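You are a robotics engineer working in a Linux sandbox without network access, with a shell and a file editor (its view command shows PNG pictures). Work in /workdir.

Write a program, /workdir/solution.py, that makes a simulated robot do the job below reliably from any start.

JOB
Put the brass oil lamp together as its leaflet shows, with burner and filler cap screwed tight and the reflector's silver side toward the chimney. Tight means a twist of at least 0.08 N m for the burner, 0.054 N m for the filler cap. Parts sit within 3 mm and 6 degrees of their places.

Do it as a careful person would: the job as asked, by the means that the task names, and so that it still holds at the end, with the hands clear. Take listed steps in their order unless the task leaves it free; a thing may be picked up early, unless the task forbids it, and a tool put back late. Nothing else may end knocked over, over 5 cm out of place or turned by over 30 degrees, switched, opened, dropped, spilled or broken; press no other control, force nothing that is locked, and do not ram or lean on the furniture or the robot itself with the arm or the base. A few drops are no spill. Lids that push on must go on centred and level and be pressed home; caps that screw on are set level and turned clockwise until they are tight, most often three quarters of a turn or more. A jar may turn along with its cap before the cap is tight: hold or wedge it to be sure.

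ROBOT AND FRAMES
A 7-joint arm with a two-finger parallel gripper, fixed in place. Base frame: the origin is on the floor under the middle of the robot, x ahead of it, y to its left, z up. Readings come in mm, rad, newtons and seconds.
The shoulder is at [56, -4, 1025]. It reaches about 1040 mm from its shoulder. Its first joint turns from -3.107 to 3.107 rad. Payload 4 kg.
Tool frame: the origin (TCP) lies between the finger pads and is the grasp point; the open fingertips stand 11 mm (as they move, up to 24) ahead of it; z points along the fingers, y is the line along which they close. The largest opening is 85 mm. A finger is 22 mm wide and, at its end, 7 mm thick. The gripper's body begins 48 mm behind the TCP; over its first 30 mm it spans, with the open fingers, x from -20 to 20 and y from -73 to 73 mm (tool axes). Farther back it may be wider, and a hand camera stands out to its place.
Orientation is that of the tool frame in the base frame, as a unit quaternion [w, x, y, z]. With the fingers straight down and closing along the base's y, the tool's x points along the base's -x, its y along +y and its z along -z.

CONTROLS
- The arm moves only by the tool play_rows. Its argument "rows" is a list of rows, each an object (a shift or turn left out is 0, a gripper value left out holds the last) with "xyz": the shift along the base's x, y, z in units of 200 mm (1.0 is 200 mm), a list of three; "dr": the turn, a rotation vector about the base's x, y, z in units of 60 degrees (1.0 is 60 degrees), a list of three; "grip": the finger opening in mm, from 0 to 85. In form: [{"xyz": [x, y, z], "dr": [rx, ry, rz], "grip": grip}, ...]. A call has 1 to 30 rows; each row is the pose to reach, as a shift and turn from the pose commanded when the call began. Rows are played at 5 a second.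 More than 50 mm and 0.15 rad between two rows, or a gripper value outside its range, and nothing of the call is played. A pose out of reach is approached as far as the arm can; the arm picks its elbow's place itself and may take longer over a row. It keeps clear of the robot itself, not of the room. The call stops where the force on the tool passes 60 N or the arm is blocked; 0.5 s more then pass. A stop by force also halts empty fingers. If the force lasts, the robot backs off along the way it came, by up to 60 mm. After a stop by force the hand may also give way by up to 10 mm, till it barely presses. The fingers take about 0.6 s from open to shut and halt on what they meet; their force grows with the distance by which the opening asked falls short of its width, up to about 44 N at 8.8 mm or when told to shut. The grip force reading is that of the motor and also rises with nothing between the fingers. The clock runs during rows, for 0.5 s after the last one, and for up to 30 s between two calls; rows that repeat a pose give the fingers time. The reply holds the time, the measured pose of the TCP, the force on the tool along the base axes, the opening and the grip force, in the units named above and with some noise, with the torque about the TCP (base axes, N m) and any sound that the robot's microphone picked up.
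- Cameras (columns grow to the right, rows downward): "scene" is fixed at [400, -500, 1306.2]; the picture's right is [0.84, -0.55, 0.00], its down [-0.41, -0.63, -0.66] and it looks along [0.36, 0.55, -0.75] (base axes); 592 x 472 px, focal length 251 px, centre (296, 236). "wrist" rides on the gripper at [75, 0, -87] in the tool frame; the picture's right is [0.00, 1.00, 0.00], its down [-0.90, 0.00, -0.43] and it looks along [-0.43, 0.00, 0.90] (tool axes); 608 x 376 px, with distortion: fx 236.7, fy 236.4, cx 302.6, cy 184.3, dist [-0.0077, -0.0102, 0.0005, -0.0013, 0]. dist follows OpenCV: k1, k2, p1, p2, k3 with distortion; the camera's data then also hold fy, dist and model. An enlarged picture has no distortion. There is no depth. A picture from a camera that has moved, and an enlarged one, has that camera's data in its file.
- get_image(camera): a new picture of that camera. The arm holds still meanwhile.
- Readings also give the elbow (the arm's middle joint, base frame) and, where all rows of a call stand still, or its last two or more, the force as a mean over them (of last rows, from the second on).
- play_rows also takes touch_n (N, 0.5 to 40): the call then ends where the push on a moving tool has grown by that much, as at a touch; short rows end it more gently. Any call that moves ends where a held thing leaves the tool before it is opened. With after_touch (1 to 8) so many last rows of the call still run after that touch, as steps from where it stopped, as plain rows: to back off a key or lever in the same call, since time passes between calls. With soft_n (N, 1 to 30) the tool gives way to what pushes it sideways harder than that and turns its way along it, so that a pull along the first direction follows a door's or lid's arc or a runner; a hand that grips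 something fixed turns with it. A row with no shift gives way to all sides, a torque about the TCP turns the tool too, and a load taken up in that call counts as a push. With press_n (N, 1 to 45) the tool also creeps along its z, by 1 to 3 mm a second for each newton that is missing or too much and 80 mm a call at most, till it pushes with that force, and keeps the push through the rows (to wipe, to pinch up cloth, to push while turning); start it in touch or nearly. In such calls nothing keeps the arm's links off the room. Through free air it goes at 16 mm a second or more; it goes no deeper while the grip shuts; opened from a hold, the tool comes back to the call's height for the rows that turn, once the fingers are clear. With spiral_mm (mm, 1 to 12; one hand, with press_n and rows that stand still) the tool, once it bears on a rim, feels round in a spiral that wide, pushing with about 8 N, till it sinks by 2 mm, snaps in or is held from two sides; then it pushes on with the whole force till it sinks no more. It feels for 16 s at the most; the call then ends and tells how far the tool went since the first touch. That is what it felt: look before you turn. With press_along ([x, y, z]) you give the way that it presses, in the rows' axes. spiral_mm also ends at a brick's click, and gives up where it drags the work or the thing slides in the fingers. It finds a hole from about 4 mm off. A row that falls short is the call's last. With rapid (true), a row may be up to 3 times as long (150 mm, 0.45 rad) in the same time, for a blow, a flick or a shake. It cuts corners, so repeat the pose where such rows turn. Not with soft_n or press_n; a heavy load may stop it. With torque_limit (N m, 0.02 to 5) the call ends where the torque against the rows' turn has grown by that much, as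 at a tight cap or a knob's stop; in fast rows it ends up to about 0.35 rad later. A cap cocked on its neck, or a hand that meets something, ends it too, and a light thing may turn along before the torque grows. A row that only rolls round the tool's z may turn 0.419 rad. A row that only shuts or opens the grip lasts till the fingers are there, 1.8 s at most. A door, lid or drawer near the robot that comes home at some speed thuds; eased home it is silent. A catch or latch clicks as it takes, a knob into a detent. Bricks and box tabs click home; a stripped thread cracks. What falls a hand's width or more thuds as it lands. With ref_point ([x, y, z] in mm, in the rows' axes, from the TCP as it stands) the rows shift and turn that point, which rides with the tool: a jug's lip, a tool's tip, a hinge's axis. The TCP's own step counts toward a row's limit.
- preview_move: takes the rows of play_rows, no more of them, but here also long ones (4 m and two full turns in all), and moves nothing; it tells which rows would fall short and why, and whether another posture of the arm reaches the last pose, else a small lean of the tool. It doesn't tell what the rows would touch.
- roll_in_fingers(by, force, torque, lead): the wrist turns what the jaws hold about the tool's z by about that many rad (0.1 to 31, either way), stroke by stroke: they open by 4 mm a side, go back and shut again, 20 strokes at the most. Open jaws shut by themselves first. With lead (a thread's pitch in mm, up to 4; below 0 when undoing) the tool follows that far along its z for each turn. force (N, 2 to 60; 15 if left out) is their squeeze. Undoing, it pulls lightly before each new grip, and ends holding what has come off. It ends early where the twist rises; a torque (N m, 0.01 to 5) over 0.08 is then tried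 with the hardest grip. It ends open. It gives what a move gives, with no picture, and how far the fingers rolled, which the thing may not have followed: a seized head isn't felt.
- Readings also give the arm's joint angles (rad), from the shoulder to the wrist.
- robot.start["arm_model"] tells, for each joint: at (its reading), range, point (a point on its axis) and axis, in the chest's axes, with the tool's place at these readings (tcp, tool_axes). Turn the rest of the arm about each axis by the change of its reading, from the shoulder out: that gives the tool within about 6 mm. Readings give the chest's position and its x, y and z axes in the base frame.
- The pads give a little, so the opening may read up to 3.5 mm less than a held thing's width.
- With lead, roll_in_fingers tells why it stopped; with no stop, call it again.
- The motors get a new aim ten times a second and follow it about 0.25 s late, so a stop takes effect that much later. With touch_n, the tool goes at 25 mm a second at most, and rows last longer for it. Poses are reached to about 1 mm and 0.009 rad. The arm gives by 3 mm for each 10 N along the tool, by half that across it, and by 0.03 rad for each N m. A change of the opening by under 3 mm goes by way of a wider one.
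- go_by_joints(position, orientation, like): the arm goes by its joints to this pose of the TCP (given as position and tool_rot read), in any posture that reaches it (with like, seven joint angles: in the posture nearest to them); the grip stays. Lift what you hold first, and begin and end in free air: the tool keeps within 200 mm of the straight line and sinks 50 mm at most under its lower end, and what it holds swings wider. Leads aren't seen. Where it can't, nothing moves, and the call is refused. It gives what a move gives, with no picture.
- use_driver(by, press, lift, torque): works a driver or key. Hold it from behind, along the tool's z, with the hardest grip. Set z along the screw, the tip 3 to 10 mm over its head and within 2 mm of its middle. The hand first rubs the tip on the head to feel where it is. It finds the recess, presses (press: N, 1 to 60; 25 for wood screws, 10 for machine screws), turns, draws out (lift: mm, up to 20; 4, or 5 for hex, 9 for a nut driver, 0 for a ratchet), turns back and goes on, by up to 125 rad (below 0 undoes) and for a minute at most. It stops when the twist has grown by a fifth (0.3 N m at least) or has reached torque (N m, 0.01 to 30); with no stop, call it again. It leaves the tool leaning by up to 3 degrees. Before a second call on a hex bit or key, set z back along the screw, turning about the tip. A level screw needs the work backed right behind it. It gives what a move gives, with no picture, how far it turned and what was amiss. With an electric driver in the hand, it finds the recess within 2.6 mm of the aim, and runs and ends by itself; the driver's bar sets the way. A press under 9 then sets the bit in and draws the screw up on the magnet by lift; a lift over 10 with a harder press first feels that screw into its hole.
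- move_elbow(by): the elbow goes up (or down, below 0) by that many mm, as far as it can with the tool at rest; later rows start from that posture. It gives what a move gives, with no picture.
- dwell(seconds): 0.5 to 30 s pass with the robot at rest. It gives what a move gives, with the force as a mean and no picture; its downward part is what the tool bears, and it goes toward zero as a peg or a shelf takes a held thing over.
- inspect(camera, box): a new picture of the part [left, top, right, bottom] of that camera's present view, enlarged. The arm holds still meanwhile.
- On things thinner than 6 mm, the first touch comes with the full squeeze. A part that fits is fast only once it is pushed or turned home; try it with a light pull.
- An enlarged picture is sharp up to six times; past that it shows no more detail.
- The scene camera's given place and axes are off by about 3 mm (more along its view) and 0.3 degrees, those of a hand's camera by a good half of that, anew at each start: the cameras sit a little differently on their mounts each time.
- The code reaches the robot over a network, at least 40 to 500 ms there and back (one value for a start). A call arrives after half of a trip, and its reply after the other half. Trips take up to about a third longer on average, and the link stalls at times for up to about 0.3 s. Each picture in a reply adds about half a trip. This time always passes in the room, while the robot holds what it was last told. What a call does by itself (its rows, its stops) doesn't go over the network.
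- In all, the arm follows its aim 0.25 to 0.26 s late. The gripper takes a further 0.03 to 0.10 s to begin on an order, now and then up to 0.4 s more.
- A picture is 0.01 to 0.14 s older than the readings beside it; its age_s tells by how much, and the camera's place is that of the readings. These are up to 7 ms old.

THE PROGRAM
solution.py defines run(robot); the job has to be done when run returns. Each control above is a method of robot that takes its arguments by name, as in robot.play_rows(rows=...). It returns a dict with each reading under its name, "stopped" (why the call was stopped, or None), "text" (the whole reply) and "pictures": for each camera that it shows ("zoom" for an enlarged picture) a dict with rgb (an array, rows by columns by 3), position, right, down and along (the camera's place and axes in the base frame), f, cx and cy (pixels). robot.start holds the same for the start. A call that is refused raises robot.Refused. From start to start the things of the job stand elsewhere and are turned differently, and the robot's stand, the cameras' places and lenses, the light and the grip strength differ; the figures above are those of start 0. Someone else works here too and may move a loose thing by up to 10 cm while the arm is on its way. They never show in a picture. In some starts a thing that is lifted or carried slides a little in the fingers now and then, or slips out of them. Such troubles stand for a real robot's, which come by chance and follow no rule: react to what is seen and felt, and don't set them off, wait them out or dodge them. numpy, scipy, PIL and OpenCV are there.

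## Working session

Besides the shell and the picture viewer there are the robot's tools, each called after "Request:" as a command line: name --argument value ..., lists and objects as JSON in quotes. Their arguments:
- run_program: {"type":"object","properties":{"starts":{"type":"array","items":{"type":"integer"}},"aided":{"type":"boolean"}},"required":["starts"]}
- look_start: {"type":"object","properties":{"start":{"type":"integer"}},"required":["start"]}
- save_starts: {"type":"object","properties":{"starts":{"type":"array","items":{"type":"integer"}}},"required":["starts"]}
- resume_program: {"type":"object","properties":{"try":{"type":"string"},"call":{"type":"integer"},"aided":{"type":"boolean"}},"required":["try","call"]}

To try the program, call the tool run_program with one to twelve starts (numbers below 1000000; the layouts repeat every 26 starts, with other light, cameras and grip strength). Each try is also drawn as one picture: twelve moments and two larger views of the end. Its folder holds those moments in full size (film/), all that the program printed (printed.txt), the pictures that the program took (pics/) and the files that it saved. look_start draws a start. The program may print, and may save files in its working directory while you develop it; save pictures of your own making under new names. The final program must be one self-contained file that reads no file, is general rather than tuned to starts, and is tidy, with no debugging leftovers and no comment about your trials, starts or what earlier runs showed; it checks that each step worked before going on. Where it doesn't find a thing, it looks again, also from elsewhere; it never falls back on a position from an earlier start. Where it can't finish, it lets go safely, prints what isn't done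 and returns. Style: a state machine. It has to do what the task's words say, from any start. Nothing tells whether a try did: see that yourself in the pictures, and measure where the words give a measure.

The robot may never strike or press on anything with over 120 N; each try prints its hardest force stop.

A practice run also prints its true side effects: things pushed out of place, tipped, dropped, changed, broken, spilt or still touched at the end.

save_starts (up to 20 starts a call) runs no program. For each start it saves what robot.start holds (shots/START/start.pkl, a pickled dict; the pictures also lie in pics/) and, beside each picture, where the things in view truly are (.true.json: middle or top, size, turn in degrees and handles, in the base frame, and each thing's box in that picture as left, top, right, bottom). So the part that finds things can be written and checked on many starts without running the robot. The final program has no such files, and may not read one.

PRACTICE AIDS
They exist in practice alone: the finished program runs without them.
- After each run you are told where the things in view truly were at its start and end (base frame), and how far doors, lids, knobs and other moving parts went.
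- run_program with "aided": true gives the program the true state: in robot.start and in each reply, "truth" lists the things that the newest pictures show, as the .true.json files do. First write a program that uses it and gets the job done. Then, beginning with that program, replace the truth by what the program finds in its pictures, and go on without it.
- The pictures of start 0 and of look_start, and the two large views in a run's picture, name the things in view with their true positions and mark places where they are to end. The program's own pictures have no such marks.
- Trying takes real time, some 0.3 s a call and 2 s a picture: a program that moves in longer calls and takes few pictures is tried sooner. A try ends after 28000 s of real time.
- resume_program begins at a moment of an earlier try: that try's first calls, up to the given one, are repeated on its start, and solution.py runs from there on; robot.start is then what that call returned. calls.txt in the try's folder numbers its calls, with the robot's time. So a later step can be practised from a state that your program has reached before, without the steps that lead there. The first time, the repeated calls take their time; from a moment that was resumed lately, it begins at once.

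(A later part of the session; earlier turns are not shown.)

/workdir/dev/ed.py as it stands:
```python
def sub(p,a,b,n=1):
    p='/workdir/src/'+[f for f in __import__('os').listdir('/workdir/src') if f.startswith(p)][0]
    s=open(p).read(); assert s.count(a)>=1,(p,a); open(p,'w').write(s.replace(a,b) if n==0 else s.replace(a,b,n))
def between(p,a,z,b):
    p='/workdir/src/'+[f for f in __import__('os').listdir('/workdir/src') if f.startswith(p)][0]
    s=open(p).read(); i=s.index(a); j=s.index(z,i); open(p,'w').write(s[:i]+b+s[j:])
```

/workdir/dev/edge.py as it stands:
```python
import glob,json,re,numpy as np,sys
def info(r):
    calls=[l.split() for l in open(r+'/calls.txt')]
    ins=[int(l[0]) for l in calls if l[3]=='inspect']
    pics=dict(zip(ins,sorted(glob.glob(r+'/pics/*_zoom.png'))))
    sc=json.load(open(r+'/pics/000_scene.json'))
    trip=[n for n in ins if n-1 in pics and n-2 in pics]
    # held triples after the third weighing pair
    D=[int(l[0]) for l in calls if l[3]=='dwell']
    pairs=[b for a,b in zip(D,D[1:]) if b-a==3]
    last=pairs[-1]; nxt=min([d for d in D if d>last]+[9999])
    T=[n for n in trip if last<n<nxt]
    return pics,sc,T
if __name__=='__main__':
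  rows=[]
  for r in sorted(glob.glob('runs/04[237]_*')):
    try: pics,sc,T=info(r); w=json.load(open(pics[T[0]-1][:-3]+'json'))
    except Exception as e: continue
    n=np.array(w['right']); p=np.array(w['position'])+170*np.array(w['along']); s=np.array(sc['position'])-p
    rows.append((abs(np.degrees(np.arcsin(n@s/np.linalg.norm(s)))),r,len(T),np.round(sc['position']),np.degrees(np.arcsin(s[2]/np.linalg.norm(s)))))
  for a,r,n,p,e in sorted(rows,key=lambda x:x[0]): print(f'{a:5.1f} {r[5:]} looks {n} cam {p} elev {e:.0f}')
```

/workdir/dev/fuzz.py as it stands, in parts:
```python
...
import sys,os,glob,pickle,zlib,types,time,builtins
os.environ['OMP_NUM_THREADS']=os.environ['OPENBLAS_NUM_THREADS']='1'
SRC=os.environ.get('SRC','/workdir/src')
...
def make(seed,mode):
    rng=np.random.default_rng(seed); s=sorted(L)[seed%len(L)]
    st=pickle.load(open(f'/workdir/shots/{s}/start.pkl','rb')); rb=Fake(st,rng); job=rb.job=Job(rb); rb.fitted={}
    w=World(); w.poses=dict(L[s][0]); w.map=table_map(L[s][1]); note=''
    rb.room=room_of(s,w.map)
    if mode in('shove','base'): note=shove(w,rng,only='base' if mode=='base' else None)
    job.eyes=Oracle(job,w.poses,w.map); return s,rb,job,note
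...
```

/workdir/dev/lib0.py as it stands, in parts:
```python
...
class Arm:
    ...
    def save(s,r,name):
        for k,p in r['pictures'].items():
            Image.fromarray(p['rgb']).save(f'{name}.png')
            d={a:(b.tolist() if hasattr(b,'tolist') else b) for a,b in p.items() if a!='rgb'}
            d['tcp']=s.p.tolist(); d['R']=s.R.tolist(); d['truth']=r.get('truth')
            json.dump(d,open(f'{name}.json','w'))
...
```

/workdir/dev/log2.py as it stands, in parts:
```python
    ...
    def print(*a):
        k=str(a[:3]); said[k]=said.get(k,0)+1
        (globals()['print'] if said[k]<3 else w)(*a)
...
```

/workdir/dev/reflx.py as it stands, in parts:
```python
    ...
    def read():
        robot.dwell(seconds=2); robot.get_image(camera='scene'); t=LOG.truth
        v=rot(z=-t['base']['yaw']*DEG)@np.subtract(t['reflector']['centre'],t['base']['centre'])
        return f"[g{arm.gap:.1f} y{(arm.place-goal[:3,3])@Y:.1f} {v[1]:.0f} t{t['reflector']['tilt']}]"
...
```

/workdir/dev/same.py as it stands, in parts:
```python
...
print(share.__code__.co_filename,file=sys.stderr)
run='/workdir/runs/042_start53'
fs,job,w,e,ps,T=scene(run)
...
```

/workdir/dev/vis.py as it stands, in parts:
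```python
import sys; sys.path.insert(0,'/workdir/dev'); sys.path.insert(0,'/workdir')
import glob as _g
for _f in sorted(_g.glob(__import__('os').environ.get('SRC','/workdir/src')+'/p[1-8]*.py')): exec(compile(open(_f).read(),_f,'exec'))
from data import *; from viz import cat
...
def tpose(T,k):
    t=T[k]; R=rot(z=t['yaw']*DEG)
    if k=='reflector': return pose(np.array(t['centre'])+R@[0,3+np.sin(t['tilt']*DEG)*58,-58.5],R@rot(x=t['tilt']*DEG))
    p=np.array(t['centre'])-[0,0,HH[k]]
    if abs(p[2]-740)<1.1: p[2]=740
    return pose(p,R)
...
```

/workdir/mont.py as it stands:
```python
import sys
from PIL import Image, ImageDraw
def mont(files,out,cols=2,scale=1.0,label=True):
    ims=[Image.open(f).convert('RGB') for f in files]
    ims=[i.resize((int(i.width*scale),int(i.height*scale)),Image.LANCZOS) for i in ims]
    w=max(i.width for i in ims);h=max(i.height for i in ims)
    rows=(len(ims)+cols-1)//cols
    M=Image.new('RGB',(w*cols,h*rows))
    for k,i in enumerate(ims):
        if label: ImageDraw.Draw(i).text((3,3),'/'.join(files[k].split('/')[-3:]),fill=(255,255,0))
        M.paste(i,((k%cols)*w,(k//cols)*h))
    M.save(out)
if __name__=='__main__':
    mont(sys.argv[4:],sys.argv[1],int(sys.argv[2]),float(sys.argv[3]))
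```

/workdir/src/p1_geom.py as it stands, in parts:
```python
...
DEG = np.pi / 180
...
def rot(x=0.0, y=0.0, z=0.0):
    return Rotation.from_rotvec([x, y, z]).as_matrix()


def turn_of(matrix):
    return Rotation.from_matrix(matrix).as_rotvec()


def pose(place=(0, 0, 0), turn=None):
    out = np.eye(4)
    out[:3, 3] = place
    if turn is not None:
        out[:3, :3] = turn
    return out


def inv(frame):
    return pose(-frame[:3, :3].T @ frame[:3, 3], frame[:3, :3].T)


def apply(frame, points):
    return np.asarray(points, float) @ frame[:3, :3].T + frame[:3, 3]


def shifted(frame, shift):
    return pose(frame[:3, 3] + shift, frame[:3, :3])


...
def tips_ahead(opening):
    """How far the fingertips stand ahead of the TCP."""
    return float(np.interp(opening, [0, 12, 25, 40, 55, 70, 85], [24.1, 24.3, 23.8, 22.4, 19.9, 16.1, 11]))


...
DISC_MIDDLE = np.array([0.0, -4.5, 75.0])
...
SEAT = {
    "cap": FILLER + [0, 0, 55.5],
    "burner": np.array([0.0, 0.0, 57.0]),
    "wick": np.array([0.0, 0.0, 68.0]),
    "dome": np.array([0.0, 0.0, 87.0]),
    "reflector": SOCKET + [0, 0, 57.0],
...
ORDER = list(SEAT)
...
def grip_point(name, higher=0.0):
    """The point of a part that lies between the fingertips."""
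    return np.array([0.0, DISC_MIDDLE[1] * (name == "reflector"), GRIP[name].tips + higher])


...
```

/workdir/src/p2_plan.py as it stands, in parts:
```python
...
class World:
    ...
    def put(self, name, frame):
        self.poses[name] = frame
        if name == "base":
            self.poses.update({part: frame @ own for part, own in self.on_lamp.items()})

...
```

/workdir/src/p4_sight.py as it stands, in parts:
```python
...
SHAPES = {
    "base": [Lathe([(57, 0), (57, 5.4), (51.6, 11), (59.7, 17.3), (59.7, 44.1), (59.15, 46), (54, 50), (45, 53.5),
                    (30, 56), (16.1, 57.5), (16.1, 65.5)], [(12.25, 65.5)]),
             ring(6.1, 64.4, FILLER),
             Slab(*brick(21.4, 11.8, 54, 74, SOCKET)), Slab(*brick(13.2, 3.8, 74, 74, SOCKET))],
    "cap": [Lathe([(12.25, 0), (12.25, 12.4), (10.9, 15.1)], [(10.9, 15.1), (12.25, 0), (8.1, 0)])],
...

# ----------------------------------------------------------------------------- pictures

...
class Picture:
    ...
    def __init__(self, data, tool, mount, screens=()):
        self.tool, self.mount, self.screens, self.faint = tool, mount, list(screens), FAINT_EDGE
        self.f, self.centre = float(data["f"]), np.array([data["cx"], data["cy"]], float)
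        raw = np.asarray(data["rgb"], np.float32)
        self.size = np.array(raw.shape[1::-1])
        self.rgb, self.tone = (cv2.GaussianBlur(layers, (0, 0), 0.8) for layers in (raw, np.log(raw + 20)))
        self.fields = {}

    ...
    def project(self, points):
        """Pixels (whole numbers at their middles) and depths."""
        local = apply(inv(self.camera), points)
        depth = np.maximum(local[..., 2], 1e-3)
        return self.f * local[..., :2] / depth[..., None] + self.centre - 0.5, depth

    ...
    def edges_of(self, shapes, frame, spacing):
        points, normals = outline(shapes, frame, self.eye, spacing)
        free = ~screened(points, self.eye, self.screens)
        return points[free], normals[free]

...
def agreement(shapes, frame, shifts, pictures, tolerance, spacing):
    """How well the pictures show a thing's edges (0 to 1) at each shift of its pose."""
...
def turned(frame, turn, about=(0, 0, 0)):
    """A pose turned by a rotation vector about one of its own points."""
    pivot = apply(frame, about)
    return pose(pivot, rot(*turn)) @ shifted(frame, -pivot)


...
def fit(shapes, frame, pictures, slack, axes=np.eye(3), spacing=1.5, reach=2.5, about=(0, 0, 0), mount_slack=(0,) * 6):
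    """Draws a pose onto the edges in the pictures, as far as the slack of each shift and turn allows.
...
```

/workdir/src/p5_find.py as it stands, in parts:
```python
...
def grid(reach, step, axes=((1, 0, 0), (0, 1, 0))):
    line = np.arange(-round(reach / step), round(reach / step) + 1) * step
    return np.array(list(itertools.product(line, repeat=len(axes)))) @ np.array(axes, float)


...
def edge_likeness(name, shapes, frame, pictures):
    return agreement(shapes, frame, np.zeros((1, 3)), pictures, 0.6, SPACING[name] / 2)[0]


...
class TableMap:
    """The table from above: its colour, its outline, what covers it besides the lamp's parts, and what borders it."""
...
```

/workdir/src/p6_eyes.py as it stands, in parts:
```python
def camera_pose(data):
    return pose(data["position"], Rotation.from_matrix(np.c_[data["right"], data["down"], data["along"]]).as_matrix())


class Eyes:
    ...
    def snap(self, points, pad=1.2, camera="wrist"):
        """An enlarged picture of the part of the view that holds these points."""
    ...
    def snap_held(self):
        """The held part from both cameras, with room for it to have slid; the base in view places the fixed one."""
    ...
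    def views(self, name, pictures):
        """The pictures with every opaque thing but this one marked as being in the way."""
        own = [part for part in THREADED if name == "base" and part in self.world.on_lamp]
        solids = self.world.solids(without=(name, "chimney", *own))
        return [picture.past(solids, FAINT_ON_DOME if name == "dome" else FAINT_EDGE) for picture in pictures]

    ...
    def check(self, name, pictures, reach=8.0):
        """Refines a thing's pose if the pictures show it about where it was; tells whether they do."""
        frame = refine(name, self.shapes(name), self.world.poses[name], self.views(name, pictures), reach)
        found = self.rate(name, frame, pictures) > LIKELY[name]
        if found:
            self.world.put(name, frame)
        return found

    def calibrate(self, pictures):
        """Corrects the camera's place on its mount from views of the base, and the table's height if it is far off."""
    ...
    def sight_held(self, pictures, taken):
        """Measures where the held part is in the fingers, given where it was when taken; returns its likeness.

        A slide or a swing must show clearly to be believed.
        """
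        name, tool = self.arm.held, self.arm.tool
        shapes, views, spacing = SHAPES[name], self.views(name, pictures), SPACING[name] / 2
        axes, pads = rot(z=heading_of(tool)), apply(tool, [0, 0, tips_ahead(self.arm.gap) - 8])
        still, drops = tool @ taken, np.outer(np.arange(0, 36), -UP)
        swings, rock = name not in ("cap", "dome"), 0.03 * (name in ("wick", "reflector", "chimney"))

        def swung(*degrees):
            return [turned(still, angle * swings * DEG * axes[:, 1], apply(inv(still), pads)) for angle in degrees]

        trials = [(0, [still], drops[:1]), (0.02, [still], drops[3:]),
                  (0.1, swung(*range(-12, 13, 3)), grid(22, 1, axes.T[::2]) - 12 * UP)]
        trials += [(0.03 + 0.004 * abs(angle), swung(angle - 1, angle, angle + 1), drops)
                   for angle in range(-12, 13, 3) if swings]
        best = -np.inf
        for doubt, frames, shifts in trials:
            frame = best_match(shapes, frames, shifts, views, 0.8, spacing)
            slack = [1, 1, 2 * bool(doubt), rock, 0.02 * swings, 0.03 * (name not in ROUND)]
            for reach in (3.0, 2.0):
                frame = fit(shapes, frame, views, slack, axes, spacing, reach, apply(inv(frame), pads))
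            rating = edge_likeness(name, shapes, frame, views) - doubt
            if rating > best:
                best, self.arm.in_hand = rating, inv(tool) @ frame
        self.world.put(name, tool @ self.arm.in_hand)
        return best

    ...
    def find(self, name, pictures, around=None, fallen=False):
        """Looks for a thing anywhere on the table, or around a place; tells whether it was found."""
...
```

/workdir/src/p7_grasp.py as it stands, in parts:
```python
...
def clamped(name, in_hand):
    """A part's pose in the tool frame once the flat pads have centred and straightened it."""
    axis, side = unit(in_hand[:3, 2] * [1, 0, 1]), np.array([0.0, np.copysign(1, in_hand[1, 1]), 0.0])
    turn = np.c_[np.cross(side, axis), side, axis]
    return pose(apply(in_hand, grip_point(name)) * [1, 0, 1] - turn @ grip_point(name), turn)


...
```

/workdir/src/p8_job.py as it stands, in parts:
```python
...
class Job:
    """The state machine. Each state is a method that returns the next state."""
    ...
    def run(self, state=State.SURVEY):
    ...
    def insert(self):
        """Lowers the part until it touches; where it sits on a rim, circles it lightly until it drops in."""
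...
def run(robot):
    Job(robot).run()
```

```bash
cd /workdir && cat > dev/replay.py <<'E'
"""Replays the held-reflector pictures of a run of the final file."""
import os,sys,glob,json,pickle,types
os.environ['OMP_NUM_THREADS']=os.environ['OPENBLAS_NUM_THREADS']='1'
sys.path.insert(0,'/workdir/dev')
for _f in sorted(glob.glob(os.environ.get('SRC','/workdir/src')+'/p[1-8]*.py')): exec(compile(open(_f).read(),_f,'exec'))
from PIL import Image
from edge import info
np.set_printoptions(precision=1,suppress=True,linewidth=200)
def load(run,base,reflector):
    pics,sc,T=info(run); s=run.split('start')[1]
    st=pickle.load(open(f'/workdir/shots/{s}/start.pkl','rb')); rb=types.SimpleNamespace(start=st,queue=[])
    def data(n):
        d=json.load(open(pics[n][:-3]+'json')); d['rgb']=np.array(Image.open(pics[n]).convert('RGB')); return d
    rb.inspect=lambda camera,box:{'pictures':{'zoom':data(rb.queue.pop(0))}}
    job=Job(rb); e,w,a=job.eyes,job.world,job.arm; M0=e.lenses['wrist'].mount.copy()
    def at(n,gap=85.):
        a.tool=camera_pose(data(n))@inv(M0); a.gap=gap
        if a.held: w.put(a.held,a.tool@a.in_hand)
    def pic(n,gap=85.):
        at(n,gap); rb.queue=[n]; return e.snap(np.array([[600,0,740.],[610,10,740]]))
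    ns=sorted(pics); sv=[pic(n) for n in ns[:8]]; g=[pic(n) for n in ns[8:12]]
    w.map=TableMap(sv,740.); e.find('base',sv); w.put('base',e.calibrate(g+sv)); e.find('block',sv); e.find('reflector',sv)
    w.on_lamp={p:pose(SEAT[p]) for p in ORDER[:4]}; w.put('base',pose([*base[:2],w.table],rot(z=base[2]*DEG)))
    k=ns.index(T[0]); e.check('reflector',[pic(ns[k-4],28.)]); e.check('reflector',[pic(ns[k-3],28.)],4.)
    taken=clamped('reflector',inv(a.tool)@w.poses['reflector']); a.held,a.in_hand='reflector',taken
    looks=[]
    for n in T:
        e.check('base',[pic(n-2,5.)]); at(n-1,5.); rb.queue=[n-1,n]; ps=e.snap_held()
        import copy as _c; ps=[_c.copy(p) for p in ps]
        looks.append((n,a.tool.copy(),ps,w.poses['base']))
    return job,taken,looks
def rel(taken,h):
    d=apply(h,DISC_MIDDLE)-apply(taken,DISC_MIDDLE); f=h[:3,3]-taken[:3,3]
    return f'disc {d} foot {f} swing {turn_of(h[:3,:3]@taken[:3,:3].T)/DEG}'
B={'047_start98':(659,-99,-131),'043_start93':(545,-12,-83),'043_start92':(720,13,-155),'043_start87':(701,-82,-111),'047_start104':(660,-172,-74),'047_start101':(589,-57,9),'047_start99':(641,-193,-4)}
if __name__=='__main__':
    for r in sys.argv[1:]:
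        job,taken,looks=load('/workdir/runs/'+r,B[r],None); a=job.arm; print(r)
        for n,tool,ps,base in looks:
            a.tool=tool; job.world.put('base',base); s=job.eyes.sight_held(ps,taken)
            F=tool@a.in_hand
            print(n,len(ps),round(s,2),[round(edge_likeness('reflector',SHAPES['reflector'],F,[v]),2) for v in job.eyes.views('reflector',ps)],rel(taken,a.in_hand),flush=True)
E
(timeout 500 python dev/replay.py 047_start98 > /tmp/a.txt 2>&1 & timeout 500 python dev/replay.py 043_start93 043_start92 043_start87 047_start104 047_start101 > /tmp/b.txt 2>&1; wait); cat /tmp/a.txt /tmp/b.txt | sed 's/np.float64//g; s/np.float32//g'
```

```text
047_start98
392 2 0.74 [(0.72), (0.7)] disc [ 0.7 -0.2 23.3] foot [-1.5  1.7 23.3] swing [-1.4 -1.7  0.1]
397 2 0.74 [(0.71), (0.71)] disc [ 0.9  0.1 22.9] foot [-1.4  2.3 23. ] swing [-1.7 -1.7  0.1]
413 2 0.6 [(0.63), (0.55)] disc [-1.9  0.7 13. ] foot [-5.7  1.5 12.9] swing [-0.5 -2.8 -1. ]
419 2 0.63 [(0.65), (0.62)] disc [-0.2  0.7 -2.4] foot [-3.6  1.5 -2.5] swing [-0.6 -2.6 -1. ]
424 2 0.63 [(0.62), (0.57)] disc [0.  0.8 0. ] foot [-0.6  1.7  0.1] swing [-0.7 -0.4 -1.3]
430 2 0.64 [(0.61), (0.6)] disc [0.3 0.8 0.1] foot [-0.9  1.8  0.1] swing [-0.8 -0.8 -0.8]
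435 2 0.62 [(0.67), (0.5)] disc [-1.3  0.8 -0. ] foot [-2.   1.5  0. ] swing [-0.5 -0.4 -1.6]
447 2 0.57 [(0.67), (0.59)] disc [-17.8  -0.1  28.1] foot [-33.4   0.9  26.5] swing [ -0.7 -12.   -1. ]
453 2 0.53 [(0.64), (0.52)] disc [-7.1  0.6 16.1] foot [-24.2   0.2  14. ] swing [  0.4 -13.2  -0.6]
459 2 0.58 [(0.67), (0.57)] disc [-3.9  0.7  0.8] foot [-16.9   1.3  -0.4] swing [-0.4 -9.9 -1.2]
465 2 0.58 [(0.53), (0.56)] disc [-0.   0.8 -0. ] foot [0.3 2.3 0. ] swing [-1.1  0.3 -0.5]
471 2 0.6 [(0.7), (0.58)] disc [-3.9  0.6  3.3] foot [-17.3   1.4   2.1] swing [ -0.5 -10.3  -0.9]
477 2 0.53 [(0.61), (0.47)] disc [-2.   0.8  7. ] foot [-7.3  1.7  6.8] swing [-0.7 -4.1 -0.2]
483 2 0.59 [(0.69), (0.56)] disc [-5.3  0.8 13.7] foot [-15.9   1.7  12.9] swing [-0.6 -8.1 -0.4]
489 2 0.59 [(0.73), (0.6)] disc [-14.3   0.6  18.6] foot [-30.7   0.5  16.7] swing [  0.3 -12.6  -1.9]
495 2 0.56 [(0.68), (0.49)] disc [-1.   0.8  3.2] foot [-10.7   1.8   2.6] swing [-0.8 -7.4 -0.1]
500 2 0.57 [(0.72), (0.51)] disc [-4.3  0.6 -0.1] foot [-18.1   1.2  -1.4] swing [ -0.3 -10.5  -1.2]
506 2 0.58 [(0.67), (0.6)] disc [-3.   0.6 -2. ] foot [-20.    1.4  -4. ] swing [ -0.5 -13.   -1.2]
512 2 0.6 [(0.67), (0.61)] disc [-1.2  0.7 -2.9] foot [-12.8   1.6  -3.7] swing [-0.6 -8.8 -0.9]
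518 2 0.61 [(0.7), (0.6)] disc [-4.6  0.7  3.5] foot [-18.3   1.3   2.3] swing [ -0.4 -10.5  -1.1]
524 2 0.61 [(0.72), (0.6)] disc [-3.9  0.5 -0. ] foot [-19.4   1.1  -1.7] swing [ -0.3 -11.9  -0.8]
530 2 0.57 [(0.67), (0.57)] disc [-5.2  0.7 13.1] foot [-22.    1.2  11.2] swing [ -0.4 -13.   -0.2]
536 2 0.6 [(0.67), (0.59)] disc [-5.   0.7 12.2] foot [-18.4   1.3  11. ] swing [ -0.4 -10.3  -0.2]
542 2 0.56 [(0.72), (0.56)] disc [-16.6   0.5  21.3] foot [-32.1   0.5  19.6] swing [  0.3 -11.8  -1.9]
550 2 0.53 [(0.61), (0.51)] disc [-0.7  0.8 -2.1] foot [-10.8   2.1  -2.7] swing [-1.  -7.7 -0.1]
043_start93
292 2 0.83 [(0.8), (0.76)] disc [-0.2 -0.2 -0. ] foot [ 0.9 -0.6  0. ] swing [0.4 0.8 0.2]
297 2 0.83 [(0.82), (0.78)] disc [-0.2 -0.2  6.1] foot [-1.2 -0.6  6.1] swing [ 0.3 -0.8  0.2]
302 2 0.83 [(0.79), (0.77)] disc [-0.1 -0.2 -0. ] foot [ 0.9 -0.8  0. ] swing [0.4 0.8 0.2]
321 2 0.82 [(0.81), (0.78)] disc [ 0.1 -0.3  8.9] foot [-0.6 -0.9  8.9] swing [ 0.5 -0.5  0.1]
326 2 0.83 [(0.81), (0.79)] disc [ 0.1 -0.3  8.4] foot [-0.4 -1.   8.4] swing [ 0.6 -0.3  0.2]
043_start92
250 2 0.77 [(0.77), (0.73)] disc [ 1.8 -0.3  9.5] foot [ 2.3 -1.   9.6] swing [ 0.6  0.3 -0.3]
254 2 0.76 [(0.78), (0.7)] disc [ 1.8 -0.3  9.3] foot [ 2.2 -1.2  9.4] swing [ 0.7  0.3 -0.4]
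273 2 0.76 [(0.78), (0.69)] disc [ 1.5 -0.1 14.8] foot [ 0.3 -1.6 14.9] swing [ 1.1 -0.9  0.1]
043_start87
258 2 0.75 [(0.75), (0.64)] disc [-0.2  0.   0. ] foot [ 0.9 -0.6  0.1] swing [ 0.5  0.8 -0. ]
277 2 0.73 [(0.75), (0.65)] disc [ 0.4 -0.1  6.6] foot [ 0.8 -1.2  6.7] swing [ 0.8  0.3 -0.1]
282 2 0.74 [(0.75), (0.67)] disc [-0.1 -0.1  6.3] foot [ 0.3 -1.1  6.3] swing [ 0.8  0.3 -0. ]
047_start104
261 2 0.34 [(0.66), (0.18)] disc [-13.   -0.6   2.2] foot [-9.6 -2.   2.2] swing [1.1 2.7 1.9]
267 2 0.36 [(0.59), (0.09)] disc [-1.  -0.4 -0. ] foot [-2.4 -2.5  0. ] swing [ 1.6 -1.   1. ]
277 2 0.35 [(0.68), (0.05)] disc [-1.1 -1.1  6.2] foot [-2.2 -4.3  6.3] swing [ 2.4 -0.8  1.5]
047_start101
284 2 0.77 [(0.78), (0.66)] disc [-0.7  0.7  0. ] foot [-0.7  1.   0. ] swing [-0.2 -0.  -0.3]
303 2 0.77 [(0.79), (0.69)] disc [-1.2  0.8  4.7] foot [-1.3  1.4  4.7] swing [-0.4 -0.  -0.3]
```

```bash
cd /workdir && cat > dev/wide.py <<'E'
from replay import *
r='047_start98'
job,taken,looks=load('/workdir/runs/'+r,B[r],None); a=job.arm; name='reflector'; sh=SHAPES[name]
print('taken',taken.round(2), 'tips',tips_ahead(5))
ims=[]
for n,tool,ps,base in [looks[k] for k in map(int,sys.argv[1:])]:
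    a.tool=tool; job.world.put('base',base); views=job.eyes.views(name,ps); axes=tool[:3,:3]; still=tool@taken
    res=[]
    for sw in range(-30,31,3):
      for rk in (-6,-3,0,3,6):
        F=turned(turned(still,sw*DEG*axes[:,1],DISC_MIDDLE),rk*DEG*axes[:,0],grip_point(name))
        shifts=grid(30,1.5,axes.T[::2])+22*axes[:,2]
        sc=agreement(sh,F,shifts,views,0.9,3.0); k=sc.argmax(); res.append((sc[k],shifted(F,shifts[k])))
    res.sort(key=lambda x:-x[0]); out=[]
    for s,F in res[:8]:
        for reach in (3.,2.): F=fit(sh,F,views,[1,1,2,.03,.02,.03],axes,1.5,reach,grip_point(name))
        out.append((edge_likeness(name,sh,F,views),F))
    out.sort(key=lambda x:-x[0])
    for s,F in out[:3]: print(n,round(float(s),2),rel(taken,inv(tool)@F),flush=True)
    F=out[0][1]
    for v in views:
        im=np.ascontiguousarray(v.rgb.astype(np.uint8)); im=cv2.resize(im,None,fx=1.5,fy=1.5)
        for p in v.project(v.edges_of(sh,F,2.5)[0])[0]: cv2.circle(im,tuple(int(x) for x in (p+.5)*1.5),1,(255,0,0),-1)
        c=((v.project(apply(F,DISC_MIDDLE))[0]+.5)*1.5).astype(int); im=np.pad(im,((300,300),(300,300),(0,0)))[c[1]+300-200:c[1]+300+220,c[0]+300-110:c[0]+300+110]; ims.append(im)
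Image.fromarray(np.hstack(ims)).save(f'/tmp/w{sys.argv[1]}.png')
E
(timeout 500 python dev/wide.py 1 2 3 > /tmp/a.txt 2>&1 & timeout 500 python dev/wide.py 6 7 23 > /tmp/b.txt 2>&1; wait); cat /tmp/a.txt /tmp/b.txt; python mont.py /tmp/m.png 1 1.0 /tmp/w1.png /tmp/w6.png
```

```text
taken [[  1.    0.    0.    0.3]
 [  0.   -1.    0.   -4.5]
 [  0.    0.   -1.  105.8]
 [  0.    0.    0.    1. ]] tips 24.183333333333334
397 0.79 disc [-1.1 -0.2 28.5] foot [-1.   3.7 28.6] swing [-2.9  0.   0.1]
397 0.79 disc [-0.7 -0.1 28.5] foot [-1.2  3.7 28.6] swing [-2.9 -0.4  0.1]
397 0.75 disc [-3.6 -0.4 33.7] foot [-21.2  -0.2  31.6] swing [ -0.2 -13.6   0.6]
413 0.76 disc [-1.   0.7 27.9] foot [-0.9  6.3 28. ] swing [-4.3  0.1 -0. ]
413 0.76 disc [-1.3  0.7 28. ] foot [-0.5  6.3 28.1] swing [-4.3  0.6 -0. ]
413 0.76 disc [-0.5  0.7 28. ] foot [-1.4  6.3 28.1] swing [-4.2 -0.7 -0. ]
419 0.77 disc [-4.6  0.8 30.1] foot [-6.4  6.5 30.2] swing [-4.3 -1.4 -0.2]
419 0.77 disc [-3.9  0.8 29.8] foot [-8.   6.5 29.8] swing [-4.3 -3.2 -0.1]
419 0.76 disc [-2.4  0.9 30.4] foot [-11.8   6.6  29.9] swing [-4.4 -7.2  0. ]
taken [[  1.    0.    0.    0.3]
 [  0.   -1.    0.   -4.5]
 [  0.    0.   -1.  105.8]
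 [  0.    0.    0.    1. ]] tips 24.183333333333334
435 0.75 disc [-1.6  0.8 28.2] foot [-0.1  6.5 28.3] swing [-4.4  1.1 -0.1]
435 0.75 disc [-0.9  0.8 28.1] foot [-0.7  6.5 28.3] swing [-4.4  0.2 -0. ]
435 0.75 disc [-3.9  0.4 34.9] foot [-10.    5.3  34.7] swing [-3.8 -4.7  0.3]
447 0.74 disc [-10.    0.8  37.1] foot [-30.2   6.1  34.4] swing [ -4.3 -15.7   0.8]
447 0.73 disc [-11.3   0.6  27.4] foot [-48.7   5.5  17.4] swing [ -4.1 -30.    0.7]
447 0.73 disc [-8.4  0.7 30.3] foot [-25.2   6.   28.5] swing [ -4.1 -13.    0.5]
542 0.79 disc [-10.1   0.7  29.1] foot [-24.6   6.2  27.8] swing [ -4.2 -11.1   0.2]
542 0.79 disc [-8.4  0.7 27.6] foot [-24.    6.2  26.1] swing [ -4.2 -12.    0.3]
542 0.79 disc [-11.    0.7  28.6] foot [-23.7   6.3  27.6] swing [-4.3 -9.7  0.1]
```

View /tmp/m.png

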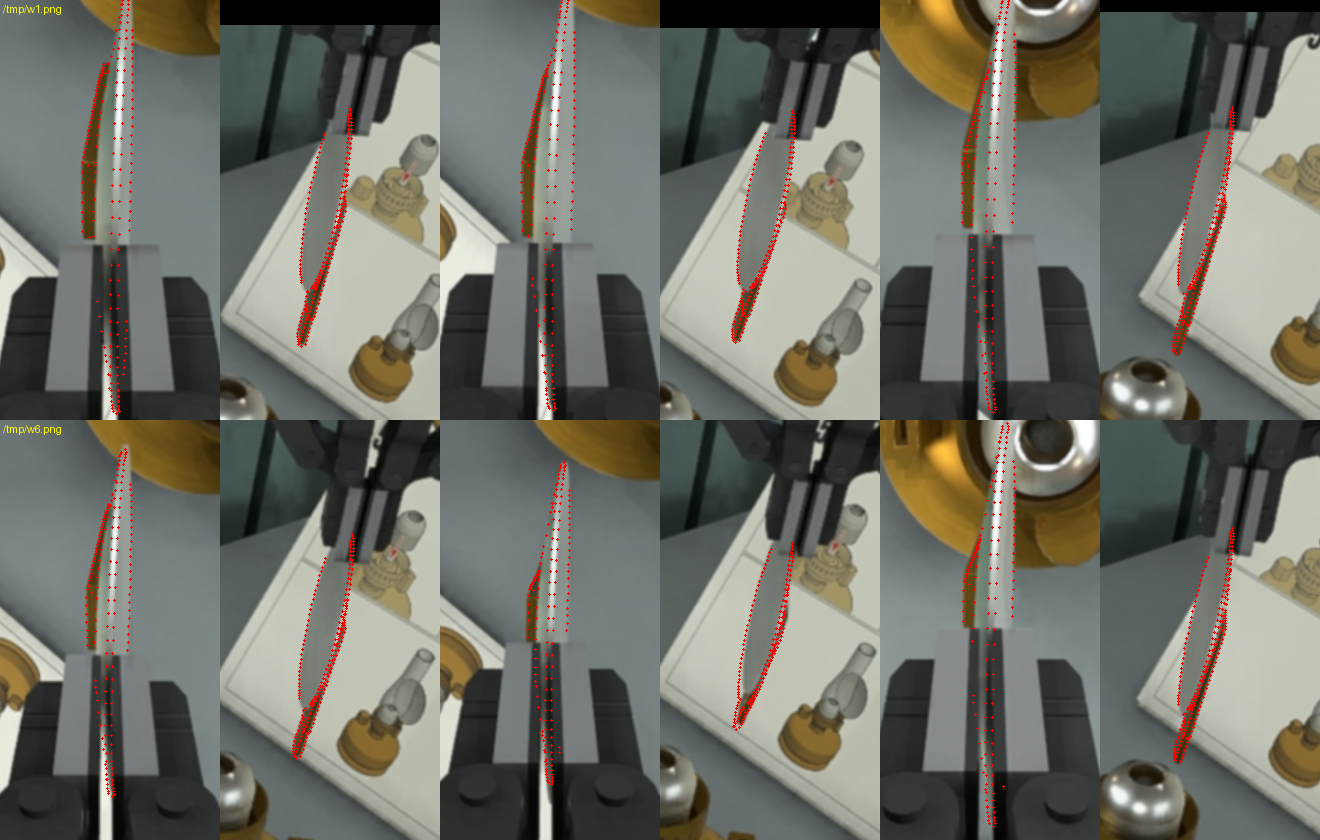

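```bash
cd /workdir && python - <<'E'
import sys; sys.path.insert(0,'dev')
from ed import sub
sub('p6','''        A slide or a swing must show clearly to be believed.
''','''        A slide or a swing must show clearly to be believed. The reflector is dished, so it tips as it slides.
''')
sub('p6','''
        def swung(*degrees):
            return [turned(still, angle * swings * DEG * axes[:, 1], apply(inv(still), pads)) for angle in degrees]

        trials = [(0, [still], drops[:1]), (0.02, [still], drops[3:]),
''','''        tippings = (0, -2, -4) if name == "reflector" else (0,)

        def swung(*degrees):
            return [turned(still, (angle * swings * axes[:, 1] + tipping * still[:3, 0]) * DEG, apply(inv(still), pads))
                    for angle in degrees for tipping in tippings]

        trials = [(0, [still], drops[:1]), (0.02, swung(0), drops[3:]),
''')
s=open('dev/replay.py').read()
s=s.replace("'047_start99':(641,-193,-4)}","'047_start99':(641,-193,-4),'043_start86':(684,-117,-122),'047_start102':(643,-140,99),'047_start96':(676,-109,48),'047_start106':(662,-219,-131),'043_start88':(696,1,-89),'047_start95':(696,-82,178),'043_start84':(620,-29,-169),'047_start97':(517,-133,178)}")
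s=s.replace("for n,tool,ps,base in looks:\n            a.tool=tool; job.world.put('base',base); s=","for n,tool,ps,base in looks[:int(os.environ.get('N',99))]:\n            import time; t=time.process_time(); a.tool=tool; job.world.put('base',base); s=")
s=s.replace("rel(taken,a.in_hand),flush=True)","rel(taken,a.in_hand),f'{time.process_time()-t:.0f}s',flush=True)")
open('dev/replay.py','w').write(s)
E
(N=16 timeout 550 python dev/replay.py 047_start98 > /tmp/a.txt 2>&1 & timeout 550 python dev/replay.py 043_start93 043_start92 043_start87 047_start104 047_start101 > /tmp/b.txt 2>&1; wait); cat /tmp/a.txt /tmp/b.txt | sed 's/np.float64//g; s/np.float32//g'
```

```text
047_start98
392 2 0.73 [(0.66), (0.74)] disc [ 0.9 -0.2 26.9] foot [-2.  2. 27.] swing [-1.7 -2.3 -0.1] 7s
397 2 0.78 [(0.76), (0.74)] disc [-0.2 -0.  27.7] foot [-1.6  3.5 27.8] swing [-2.7 -1.   0.1] 7s
413 2 0.73 [(0.72), (0.7)] disc [-0.4  0.7 28.1] foot [-1.4  6.3 28.2] swing [-4.2 -0.7 -0. ] 6s
419 2 0.76 [(0.74), (0.73)] disc [-4.   0.8 29.9] foot [-4.5  6.6 30. ] swing [-4.4 -0.4 -0.1] 7s
424 2 0.79 [(0.75), (0.77)] disc [-0.9  0.8 28.3] foot [-1.3  6.5 28.5] swing [-4.3 -0.3 -0. ] 5s
430 2 0.78 [(0.75), (0.75)] disc [-2.5  0.8 28.8] foot [-2.   6.6 29. ] swing [-4.4  0.3 -0.1] 5s
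435 2 0.73 [(0.73), (0.68)] disc [-0.6  0.8 28.1] foot [-0.9  6.5 28.2] swing [-4.3 -0.2  0. ] 6s
447 2 0.68 [(0.73), (0.68)] disc [-7.7  0.7 28.1] foot [-23.4   6.   26.5] swing [ -4.1 -12.1   0.4] 7s
453 2 0.75 [(0.76), (0.73)] disc [-8.7  0.7 28.1] foot [-20.2   6.3  27.3] swing [-4.3 -8.9  0.2] 7s
459 2 0.73 [(0.72), (0.73)] disc [-9.   0.7 28.2] foot [-19.4   6.3  27.6] swing [-4.3 -8.   0.1] 5s
465 2 0.75 [(0.75), (0.74)] disc [-7.8  0.7 25. ] foot [-18.8   6.3  24.3] swing [-4.2 -8.5 -0.1] 6s
471 2 0.73 [(0.72), (0.74)] disc [-8.   0.7 27.3] foot [-20.9   6.1  26.3] swing [-4.2 -9.9  0.3] 5s
477 2 0.71 [(0.76), (0.67)] disc [-7.7  0.7 27.4] foot [-20.1   6.2  26.5] swing [-4.3 -9.5  0.4] 6s
483 2 0.75 [(0.76), (0.71)] disc [-9.8  0.7 27.8] foot [-17.2   6.3  27.5] swing [-4.3 -5.6  0. ] 7s
489 2 0.72 [(0.69), (0.71)] disc [-9.   0.7 27.5] foot [-18.2   6.3  27. ] swing [-4.3 -7.1 -0. ] 7s
495 2 0.73 [(0.77), (0.74)] disc [-8.2  0.8 29. ] foot [-23.3   6.3  27.5] swing [ -4.3 -11.7   0.3] 7s
043_start93
292 2 0.83 [(0.8), (0.76)] disc [-0.2 -0.2 -0. ] foot [ 0.9 -0.6  0. ] swing [0.4 0.8 0.2] 7s
297 2 0.83 [(0.82), (0.78)] disc [-0.2 -0.2  6.1] foot [-1.2 -0.6  6.1] swing [ 0.3 -0.8  0.2] 7s
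302 2 0.83 [(0.79), (0.77)] disc [-0.1 -0.2 -0. ] foot [ 0.9 -0.8  0. ] swing [0.4 0.8 0.2] 6s
321 2 0.82 [(0.81), (0.78)] disc [ 0.1 -0.3  8.9] foot [-0.6 -0.9  8.9] swing [ 0.5 -0.5  0.1] 7s
326 2 0.83 [(0.81), (0.79)] disc [ 0.1 -0.3  8.4] foot [-0.4 -1.   8.4] swing [ 0.6 -0.3  0.2] 6s
043_start92
250 2 0.77 [(0.77), (0.73)] disc [ 1.8 -0.3  9.5] foot [ 2.3 -1.   9.6] swing [ 0.6  0.3 -0.3] 6s
254 2 0.76 [(0.78), (0.7)] disc [ 1.8 -0.3  9.3] foot [ 2.2 -1.2  9.4] swing [ 0.7  0.3 -0.4] 6s
273 2 0.76 [(0.78), (0.69)] disc [ 1.5 -0.1 14.8] foot [ 0.3 -1.6 14.9] swing [ 1.1 -0.9  0.1] 6s
043_start87
258 2 0.75 [(0.75), (0.64)] disc [-0.2  0.   0. ] foot [ 0.9 -0.6  0.1] swing [ 0.5  0.8 -0. ] 6s
277 2 0.73 [(0.75), (0.65)] disc [ 0.4 -0.1  6.6] foot [ 0.8 -1.2  6.7] swing [ 0.8  0.3 -0.1] 6s
282 2 0.74 [(0.75), (0.67)] disc [-0.1 -0.1  6.3] foot [ 0.3 -1.1  6.3] swing [ 0.8  0.3 -0. ] 4s
047_start104
261 2 0.65 [(0.66), (0.61)] disc [ 0.7 -1.5 32.6] foot [-0.4 -9.  32.6] swing [ 5.7 -0.9  0.3] 5s
267 2 0.66 [(0.72), (0.56)] disc [ 0.8 -1.6 31.7] foot [-1.6 -8.  31.8] swing [ 4.8 -1.8 -0.2] 6s
277 2 0.64 [(0.7), (0.55)] disc [ 0.8 -1.7 31.6] foot [-1.9 -7.9 31.6] swing [ 4.8 -2.1 -0.2] 5s
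047_start101
284 2 0.77 [(0.78), (0.66)] disc [-0.7  0.7  0. ] foot [-0.7  1.   0. ] swing [-0.2 -0.  -0.3] 5s
303 2 0.77 [(0.79), (0.69)] disc [-1.2  0.8  4.7] foot [-1.3  1.4  4.7] swing [-0.4 -0.  -0.3] 5s
```

Request:
save_starts --starts '[86,102,96,106,88,95,84,97]'

```text
shots/86: start.pkl, pics/000_scene.true.json, pics/000_wrist.true.json
shots/102: start.pkl, pics/000_scene.true.json, pics/000_wrist.true.json
shots/96: start.pkl, pics/000_scene.true.json, pics/000_wrist.true.json
shots/106: start.pkl, pics/000_scene.true.json, pics/000_wrist.true.json
shots/88: start.pkl, pics/000_scene.true.json, pics/000_wrist.true.json
shots/95: start.pkl, pics/000_scene.true.json, pics/000_wrist.true.json
shots/84: start.pkl, pics/000_scene.true.json, pics/000_wrist.true.json
shots/97: start.pkl, pics/000_scene.true.json, pics/000_wrist.true.json
```

```bash
cd /workdir && R="043_start86 047_start102 047_start96 047_start106 043_start88 047_start95 043_start84 047_start97 047_start99"; (SRC=/workdir/keep/src_043 timeout 550 python dev/replay.py $R > /tmp/a.txt 2>&1 & timeout 550 python dev/replay.py $R > /tmp/b.txt 2>&1; wait); for f in a b; do sed -E 's/np.float(32|64)//g; s/ [0-9]+s$//' /tmp/$f.txt > /tmp/$f.2; done; cat /tmp/b.2; diff /tmp/a.2 /tmp/b.2 && echo same; awk 'length>120{print FILENAME":"FNR": "$0}' src/*.py; diff -r keep/src_043 src
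```

```text
043_start86
286 2 0.82 [(0.77), (0.78)] disc [-0.4 -0.4  0. ] foot [-0.1 -0.3  0. ] swing [-0.   0.2 -0.2]
047_start102
253 2 0.81 [(0.82), (0.76)] disc [ 0.   0.2 -1.5] foot [-0.7  0.1 -1.5] swing [ 0.1 -0.5  0.3]
047_start96
348 2 -0.02 [(0.0), (0.05)] disc [  9.2  -3.2 -22.5] foot [ 21.1  -9.8 -23.4] swing [5.1 9.1 0.7]
047_start106
311 2 0.72 [(0.77), (0.58)] disc [ 0.1 -0.7 -0. ] foot [ 1.2 -1.2  0. ] swing [0.4 0.9 0.2]
043_start88
318 2 0.73 [(0.74), (0.66)] disc [-0.7 -0.1 19.7] foot [-1.5 -1.3 19.8] swing [ 0.9 -0.6  0.3]
323 2 0.73 [(0.75), (0.64)] disc [-1.2 -0.2 20.4] foot [-2.  -1.6 20.4] swing [ 1.  -0.6  0.2]
047_start95
247 2 0.69 [(0.68), (0.65)] disc [ 0.6 -0.  28.8] foot [ 0.8 -4.3 28.9] swing [3.3 0.2 0.3]
252 2 0.7 [(0.69), (0.67)] disc [ 0.5 -0.5 28.7] foot [ 0.7 -5.8 28.9] swing [4.1 0.2 0.1]
043_start84
273 2 0.77 [(0.76), (0.7)] disc [ 0.6 -0.1 -0. ] foot [-0.  -0.6  0. ] swing [ 0.4 -0.5  0. ]
047_start97
240 2 0.76 [(0.79), (0.69)] disc [-1.2  0.2  1.9] foot [-1.   0.1  1.9] swing [0.1 0.1 0.1]
047_start99
244 2 0.74 [(0.76), (0.65)] disc [1.6 0.  7.8] foot [0.8 0.7 7.8] swing [-0.5 -0.6 -0.3]
249 2 0.75 [(0.78), (0.67)] disc [ 1.5 -0.   7.6] foot [0.5 0.6 7.7] swing [-0.5 -0.8 -0.1]
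6c6
< 348 2 -0.02 [(0.0), (0.03)] disc [  6.5   0.1 -13.8] foot [ 14.5  -0.6 -14.2] swing [0.5 6.1 0.4]
---
> 348 2 -0.02 [(0.0), (0.05)] disc [  9.2  -3.2 -22.5] foot [ 21.1  -9.8 -23.4] swing [5.1 9.1 0.7]
11c11
< 323 2 0.73 [(0.76), (0.64)] disc [-1.2 -0.2 20.4] foot [-1.9 -1.6 20.4] swing [ 1.  -0.5  0.2]
---
> 323 2 0.73 [(0.75), (0.64)] disc [-1.2 -0.2 20.4] foot [-2.  -1.6 20.4] swing [ 1.  -0.6  0.2]
13,14c13,14
< 247 2 0.61 [(0.59), (0.59)] disc [ 0.4 -0.1 28.1] foot [ 2.1 -0.  28.1] swing [-0.1  1.3 -0.2]
< 252 2 0.59 [(0.54), (0.61)] disc [ 0.3 -0.6 28.3] foot [ 1.4 -1.6 28.3] swing [0.8 0.9 1. ]
---
> 247 2 0.69 [(0.68), (0.65)] disc [ 0.6 -0.  28.8] foot [ 0.8 -4.3 28.9] swing [3.3 0.2 0.3]
> 252 2 0.7 [(0.69), (0.67)] disc [ 0.5 -0.5 28.7] foot [ 0.7 -5.8 28.9] swing [4.1 0.2 0.1]
diff -r keep/src_043/p6_eyes.py src/p6_eyes.py
86c86
<         A slide or a swing must show clearly to be believed.
---
>         A slide or a swing must show clearly to be believed. The reflector is dished, so it tips as it slides.
92a93
>         tippings = (0, -2, -4) if name == "reflector" else (0,)
95c96,97
<             return [turned(still, angle * swings * DEG * axes[:, 1], apply(inv(still), pads)) for angle in degrees]
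---
>             return [turned(still, (angle * swings * axes[:, 1] + tipping * still[:3, 0]) * DEG, apply(inv(still), pads))
>                     for angle in degrees for tipping in tippings]
97c99
<         trials = [(0, [still], drops[:1]), (0.02, [still], drops[3:]),
---
>         trials = [(0, [still], drops[:1]), (0.02, swung(0), drops[3:]),
```

```bash
cd /workdir; md5sum solution.py keep/solution_043.py; ls keep | tail -8; diff -r src keep/src_043; cat build.sh; ls /tmp/bash_jobs.* 2>/dev/null | tail -3; ls -d tries/* runs/* 2>/dev/null | tail -5; ls
```

```text
89f36f3466fee79d189cffbad77568de  solution.py
89f36f3466fee79d189cffbad77568de  keep/solution_043.py
solution_032.py
solution_035.py
solution_043.py
src_032
src_035
src_040pre
src_042
src_043
diff -r src/p6_eyes.py keep/src_043/p6_eyes.py
86c86
<         A slide or a swing must show clearly to be believed. The reflector is dished, so it tips as it slides.
---
>         A slide or a swing must show clearly to be believed.
93d92
<         tippings = (0, -2, -4) if name == "reflector" else (0,)
96,97c95
<             return [turned(still, (angle * swings * axes[:, 1] + tipping * still[:3, 0]) * DEG, apply(inv(still), pads))
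<                     for angle in degrees for tipping in tippings]
---
>             return [turned(still, angle * swings * DEG * axes[:, 1], apply(inv(still), pads)) for angle in degrees]
99c97
<         trials = [(0, [still], drops[:1]), (0.02, swung(0), drops[3:]),
---
>         trials = [(0, [still], drops[:1]), (0.02, [still], drops[3:]),
#!/bin/bash
cd /workdir
if [ "$1" = final ]; then cat src/p[1-9]*.py > solution.py; else cat src/p[1-9]*.py dev/log.py dev/log2.py > solution.py; fi
python -m py_compile solution.py && wc -l solution.py
31681e852b02
runs/047_start95
runs/047_start96
runs/047_start97
runs/047_start98
runs/047_start99
__pycache__
build.sh
dev
keep
m.png
m2.png
mont.py
pics
runs
shots
show.sh
solution.py
src
start0
```

```bash
cd /workdir; ./build.sh final; cp -r src keep/src_048; cp solution.py keep/solution_048.py; md5sum solution.py; awk 'length>120' solution.py | wc -l; sed -n 75,125p src/p6_eyes.py; python -m pyflakes solution.py 2>&1 | head
```

```text
1759 solution.py
3346250e5fce185e1c4ee8799f904093  solution.py
0
        for reach, heave in ((8.0, 9), (4.0, 9), (4.0, 0), (1.5, 0)):
            if not heave and abs(frame[2, 3] - self.world.table) < 6:
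                frame = shifted(frame, (self.world.table - frame[2, 3]) * UP)
            frame = fit(SHAPES["base"], frame, views, [3, 3, heave, 0, 0, 0.05], spacing=2.0, reach=reach,
                        mount_slack=[2, 2, 3, 0.004, 0.004, 0.004])
        self.world.table = frame[2, 3]
        return frame

    def sight_held(self, pictures, taken):
        """Measures where the held part is in the fingers, given where it was when taken; returns its likeness.

        A slide or a swing must show clearly to be believed. The reflector is dished, so it tips as it slides.
        """
        name, tool = self.arm.held, self.arm.tool
        shapes, views, spacing = SHAPES[name], self.views(name, pictures), SPACING[name] / 2
        axes, pads = rot(z=heading_of(tool)), apply(tool, [0, 0, tips_ahead(self.arm.gap) - 8])
        still, drops = tool @ taken, np.outer(np.arange(0, 36), -UP)
        swings, rock = name not in ("cap", "dome"), 0.03 * (name in ("wick", "reflector", "chimney"))
        tippings = (0, -2, -4) if name == "reflector" else (0,)

        def swung(*degrees):
            return [turned(still, (angle * swings * axes[:, 1] + tipping * still[:3, 0]) * DEG, apply(inv(still), pads))
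                    for angle in degrees for tipping in tippings]

        trials = [(0, [still], drops[:1]), (0.02, swung(0), drops[3:]),
                  (0.1, swung(*range(-12, 13, 3)), grid(22, 1, axes.T[::2]) - 12 * UP)]
        trials += [(0.03 + 0.004 * abs(angle), swung(angle - 1, angle, angle + 1), drops)
                   for angle in range(-12, 13, 3) if swings]
        best = -np.inf
        for doubt, frames, shifts in trials:
            frame = best_match(shapes, frames, shifts, views, 0.8, spacing)
            slack = [1, 1, 2 * bool(doubt), rock, 0.02 * swings, 0.03 * (name not in ROUND)]
            for reach in (3.0, 2.0):
                frame = fit(shapes, frame, views, slack, axes, spacing, reach, apply(inv(frame), pads))
            rating = edge_likeness(name, shapes, frame, views) - doubt
            if rating > best:
                best, self.arm.in_hand = rating, inv(tool) @ frame
        self.world.put(name, tool @ self.arm.in_hand)
        return best

    def off_seat(self, name, pictures):
        """The pose, relative to its seat, of a part that the pictures show on or just above it; or None."""
        if not self.check("base", pictures, reach=12.0):
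            return None
        base = fit(self.shapes("base"), self.world.poses["base"], self.views("base", pictures),
                   [1, 1, 2, 0, 0, 0.02], spacing=2.0)
        shapes, views, spacing = SHAPES[name], self.views(name, pictures), SPACING[name] / 2
        seat = base @ pose(SEAT[name])
        leans = np.arange(-4, 5, 2) * DEG if name == "reflector" else [0]
        shifts = np.vstack([grid(3, 1) + height * UP for height in np.arange(-1, RIM[name] + 4)])
        frame = best_match(shapes, [seat @ pose(turn=rot(x=lean)) for lean in leans], shifts, views, 0.8, 2 * spacing)
python3.13: No module named pyflakes
```

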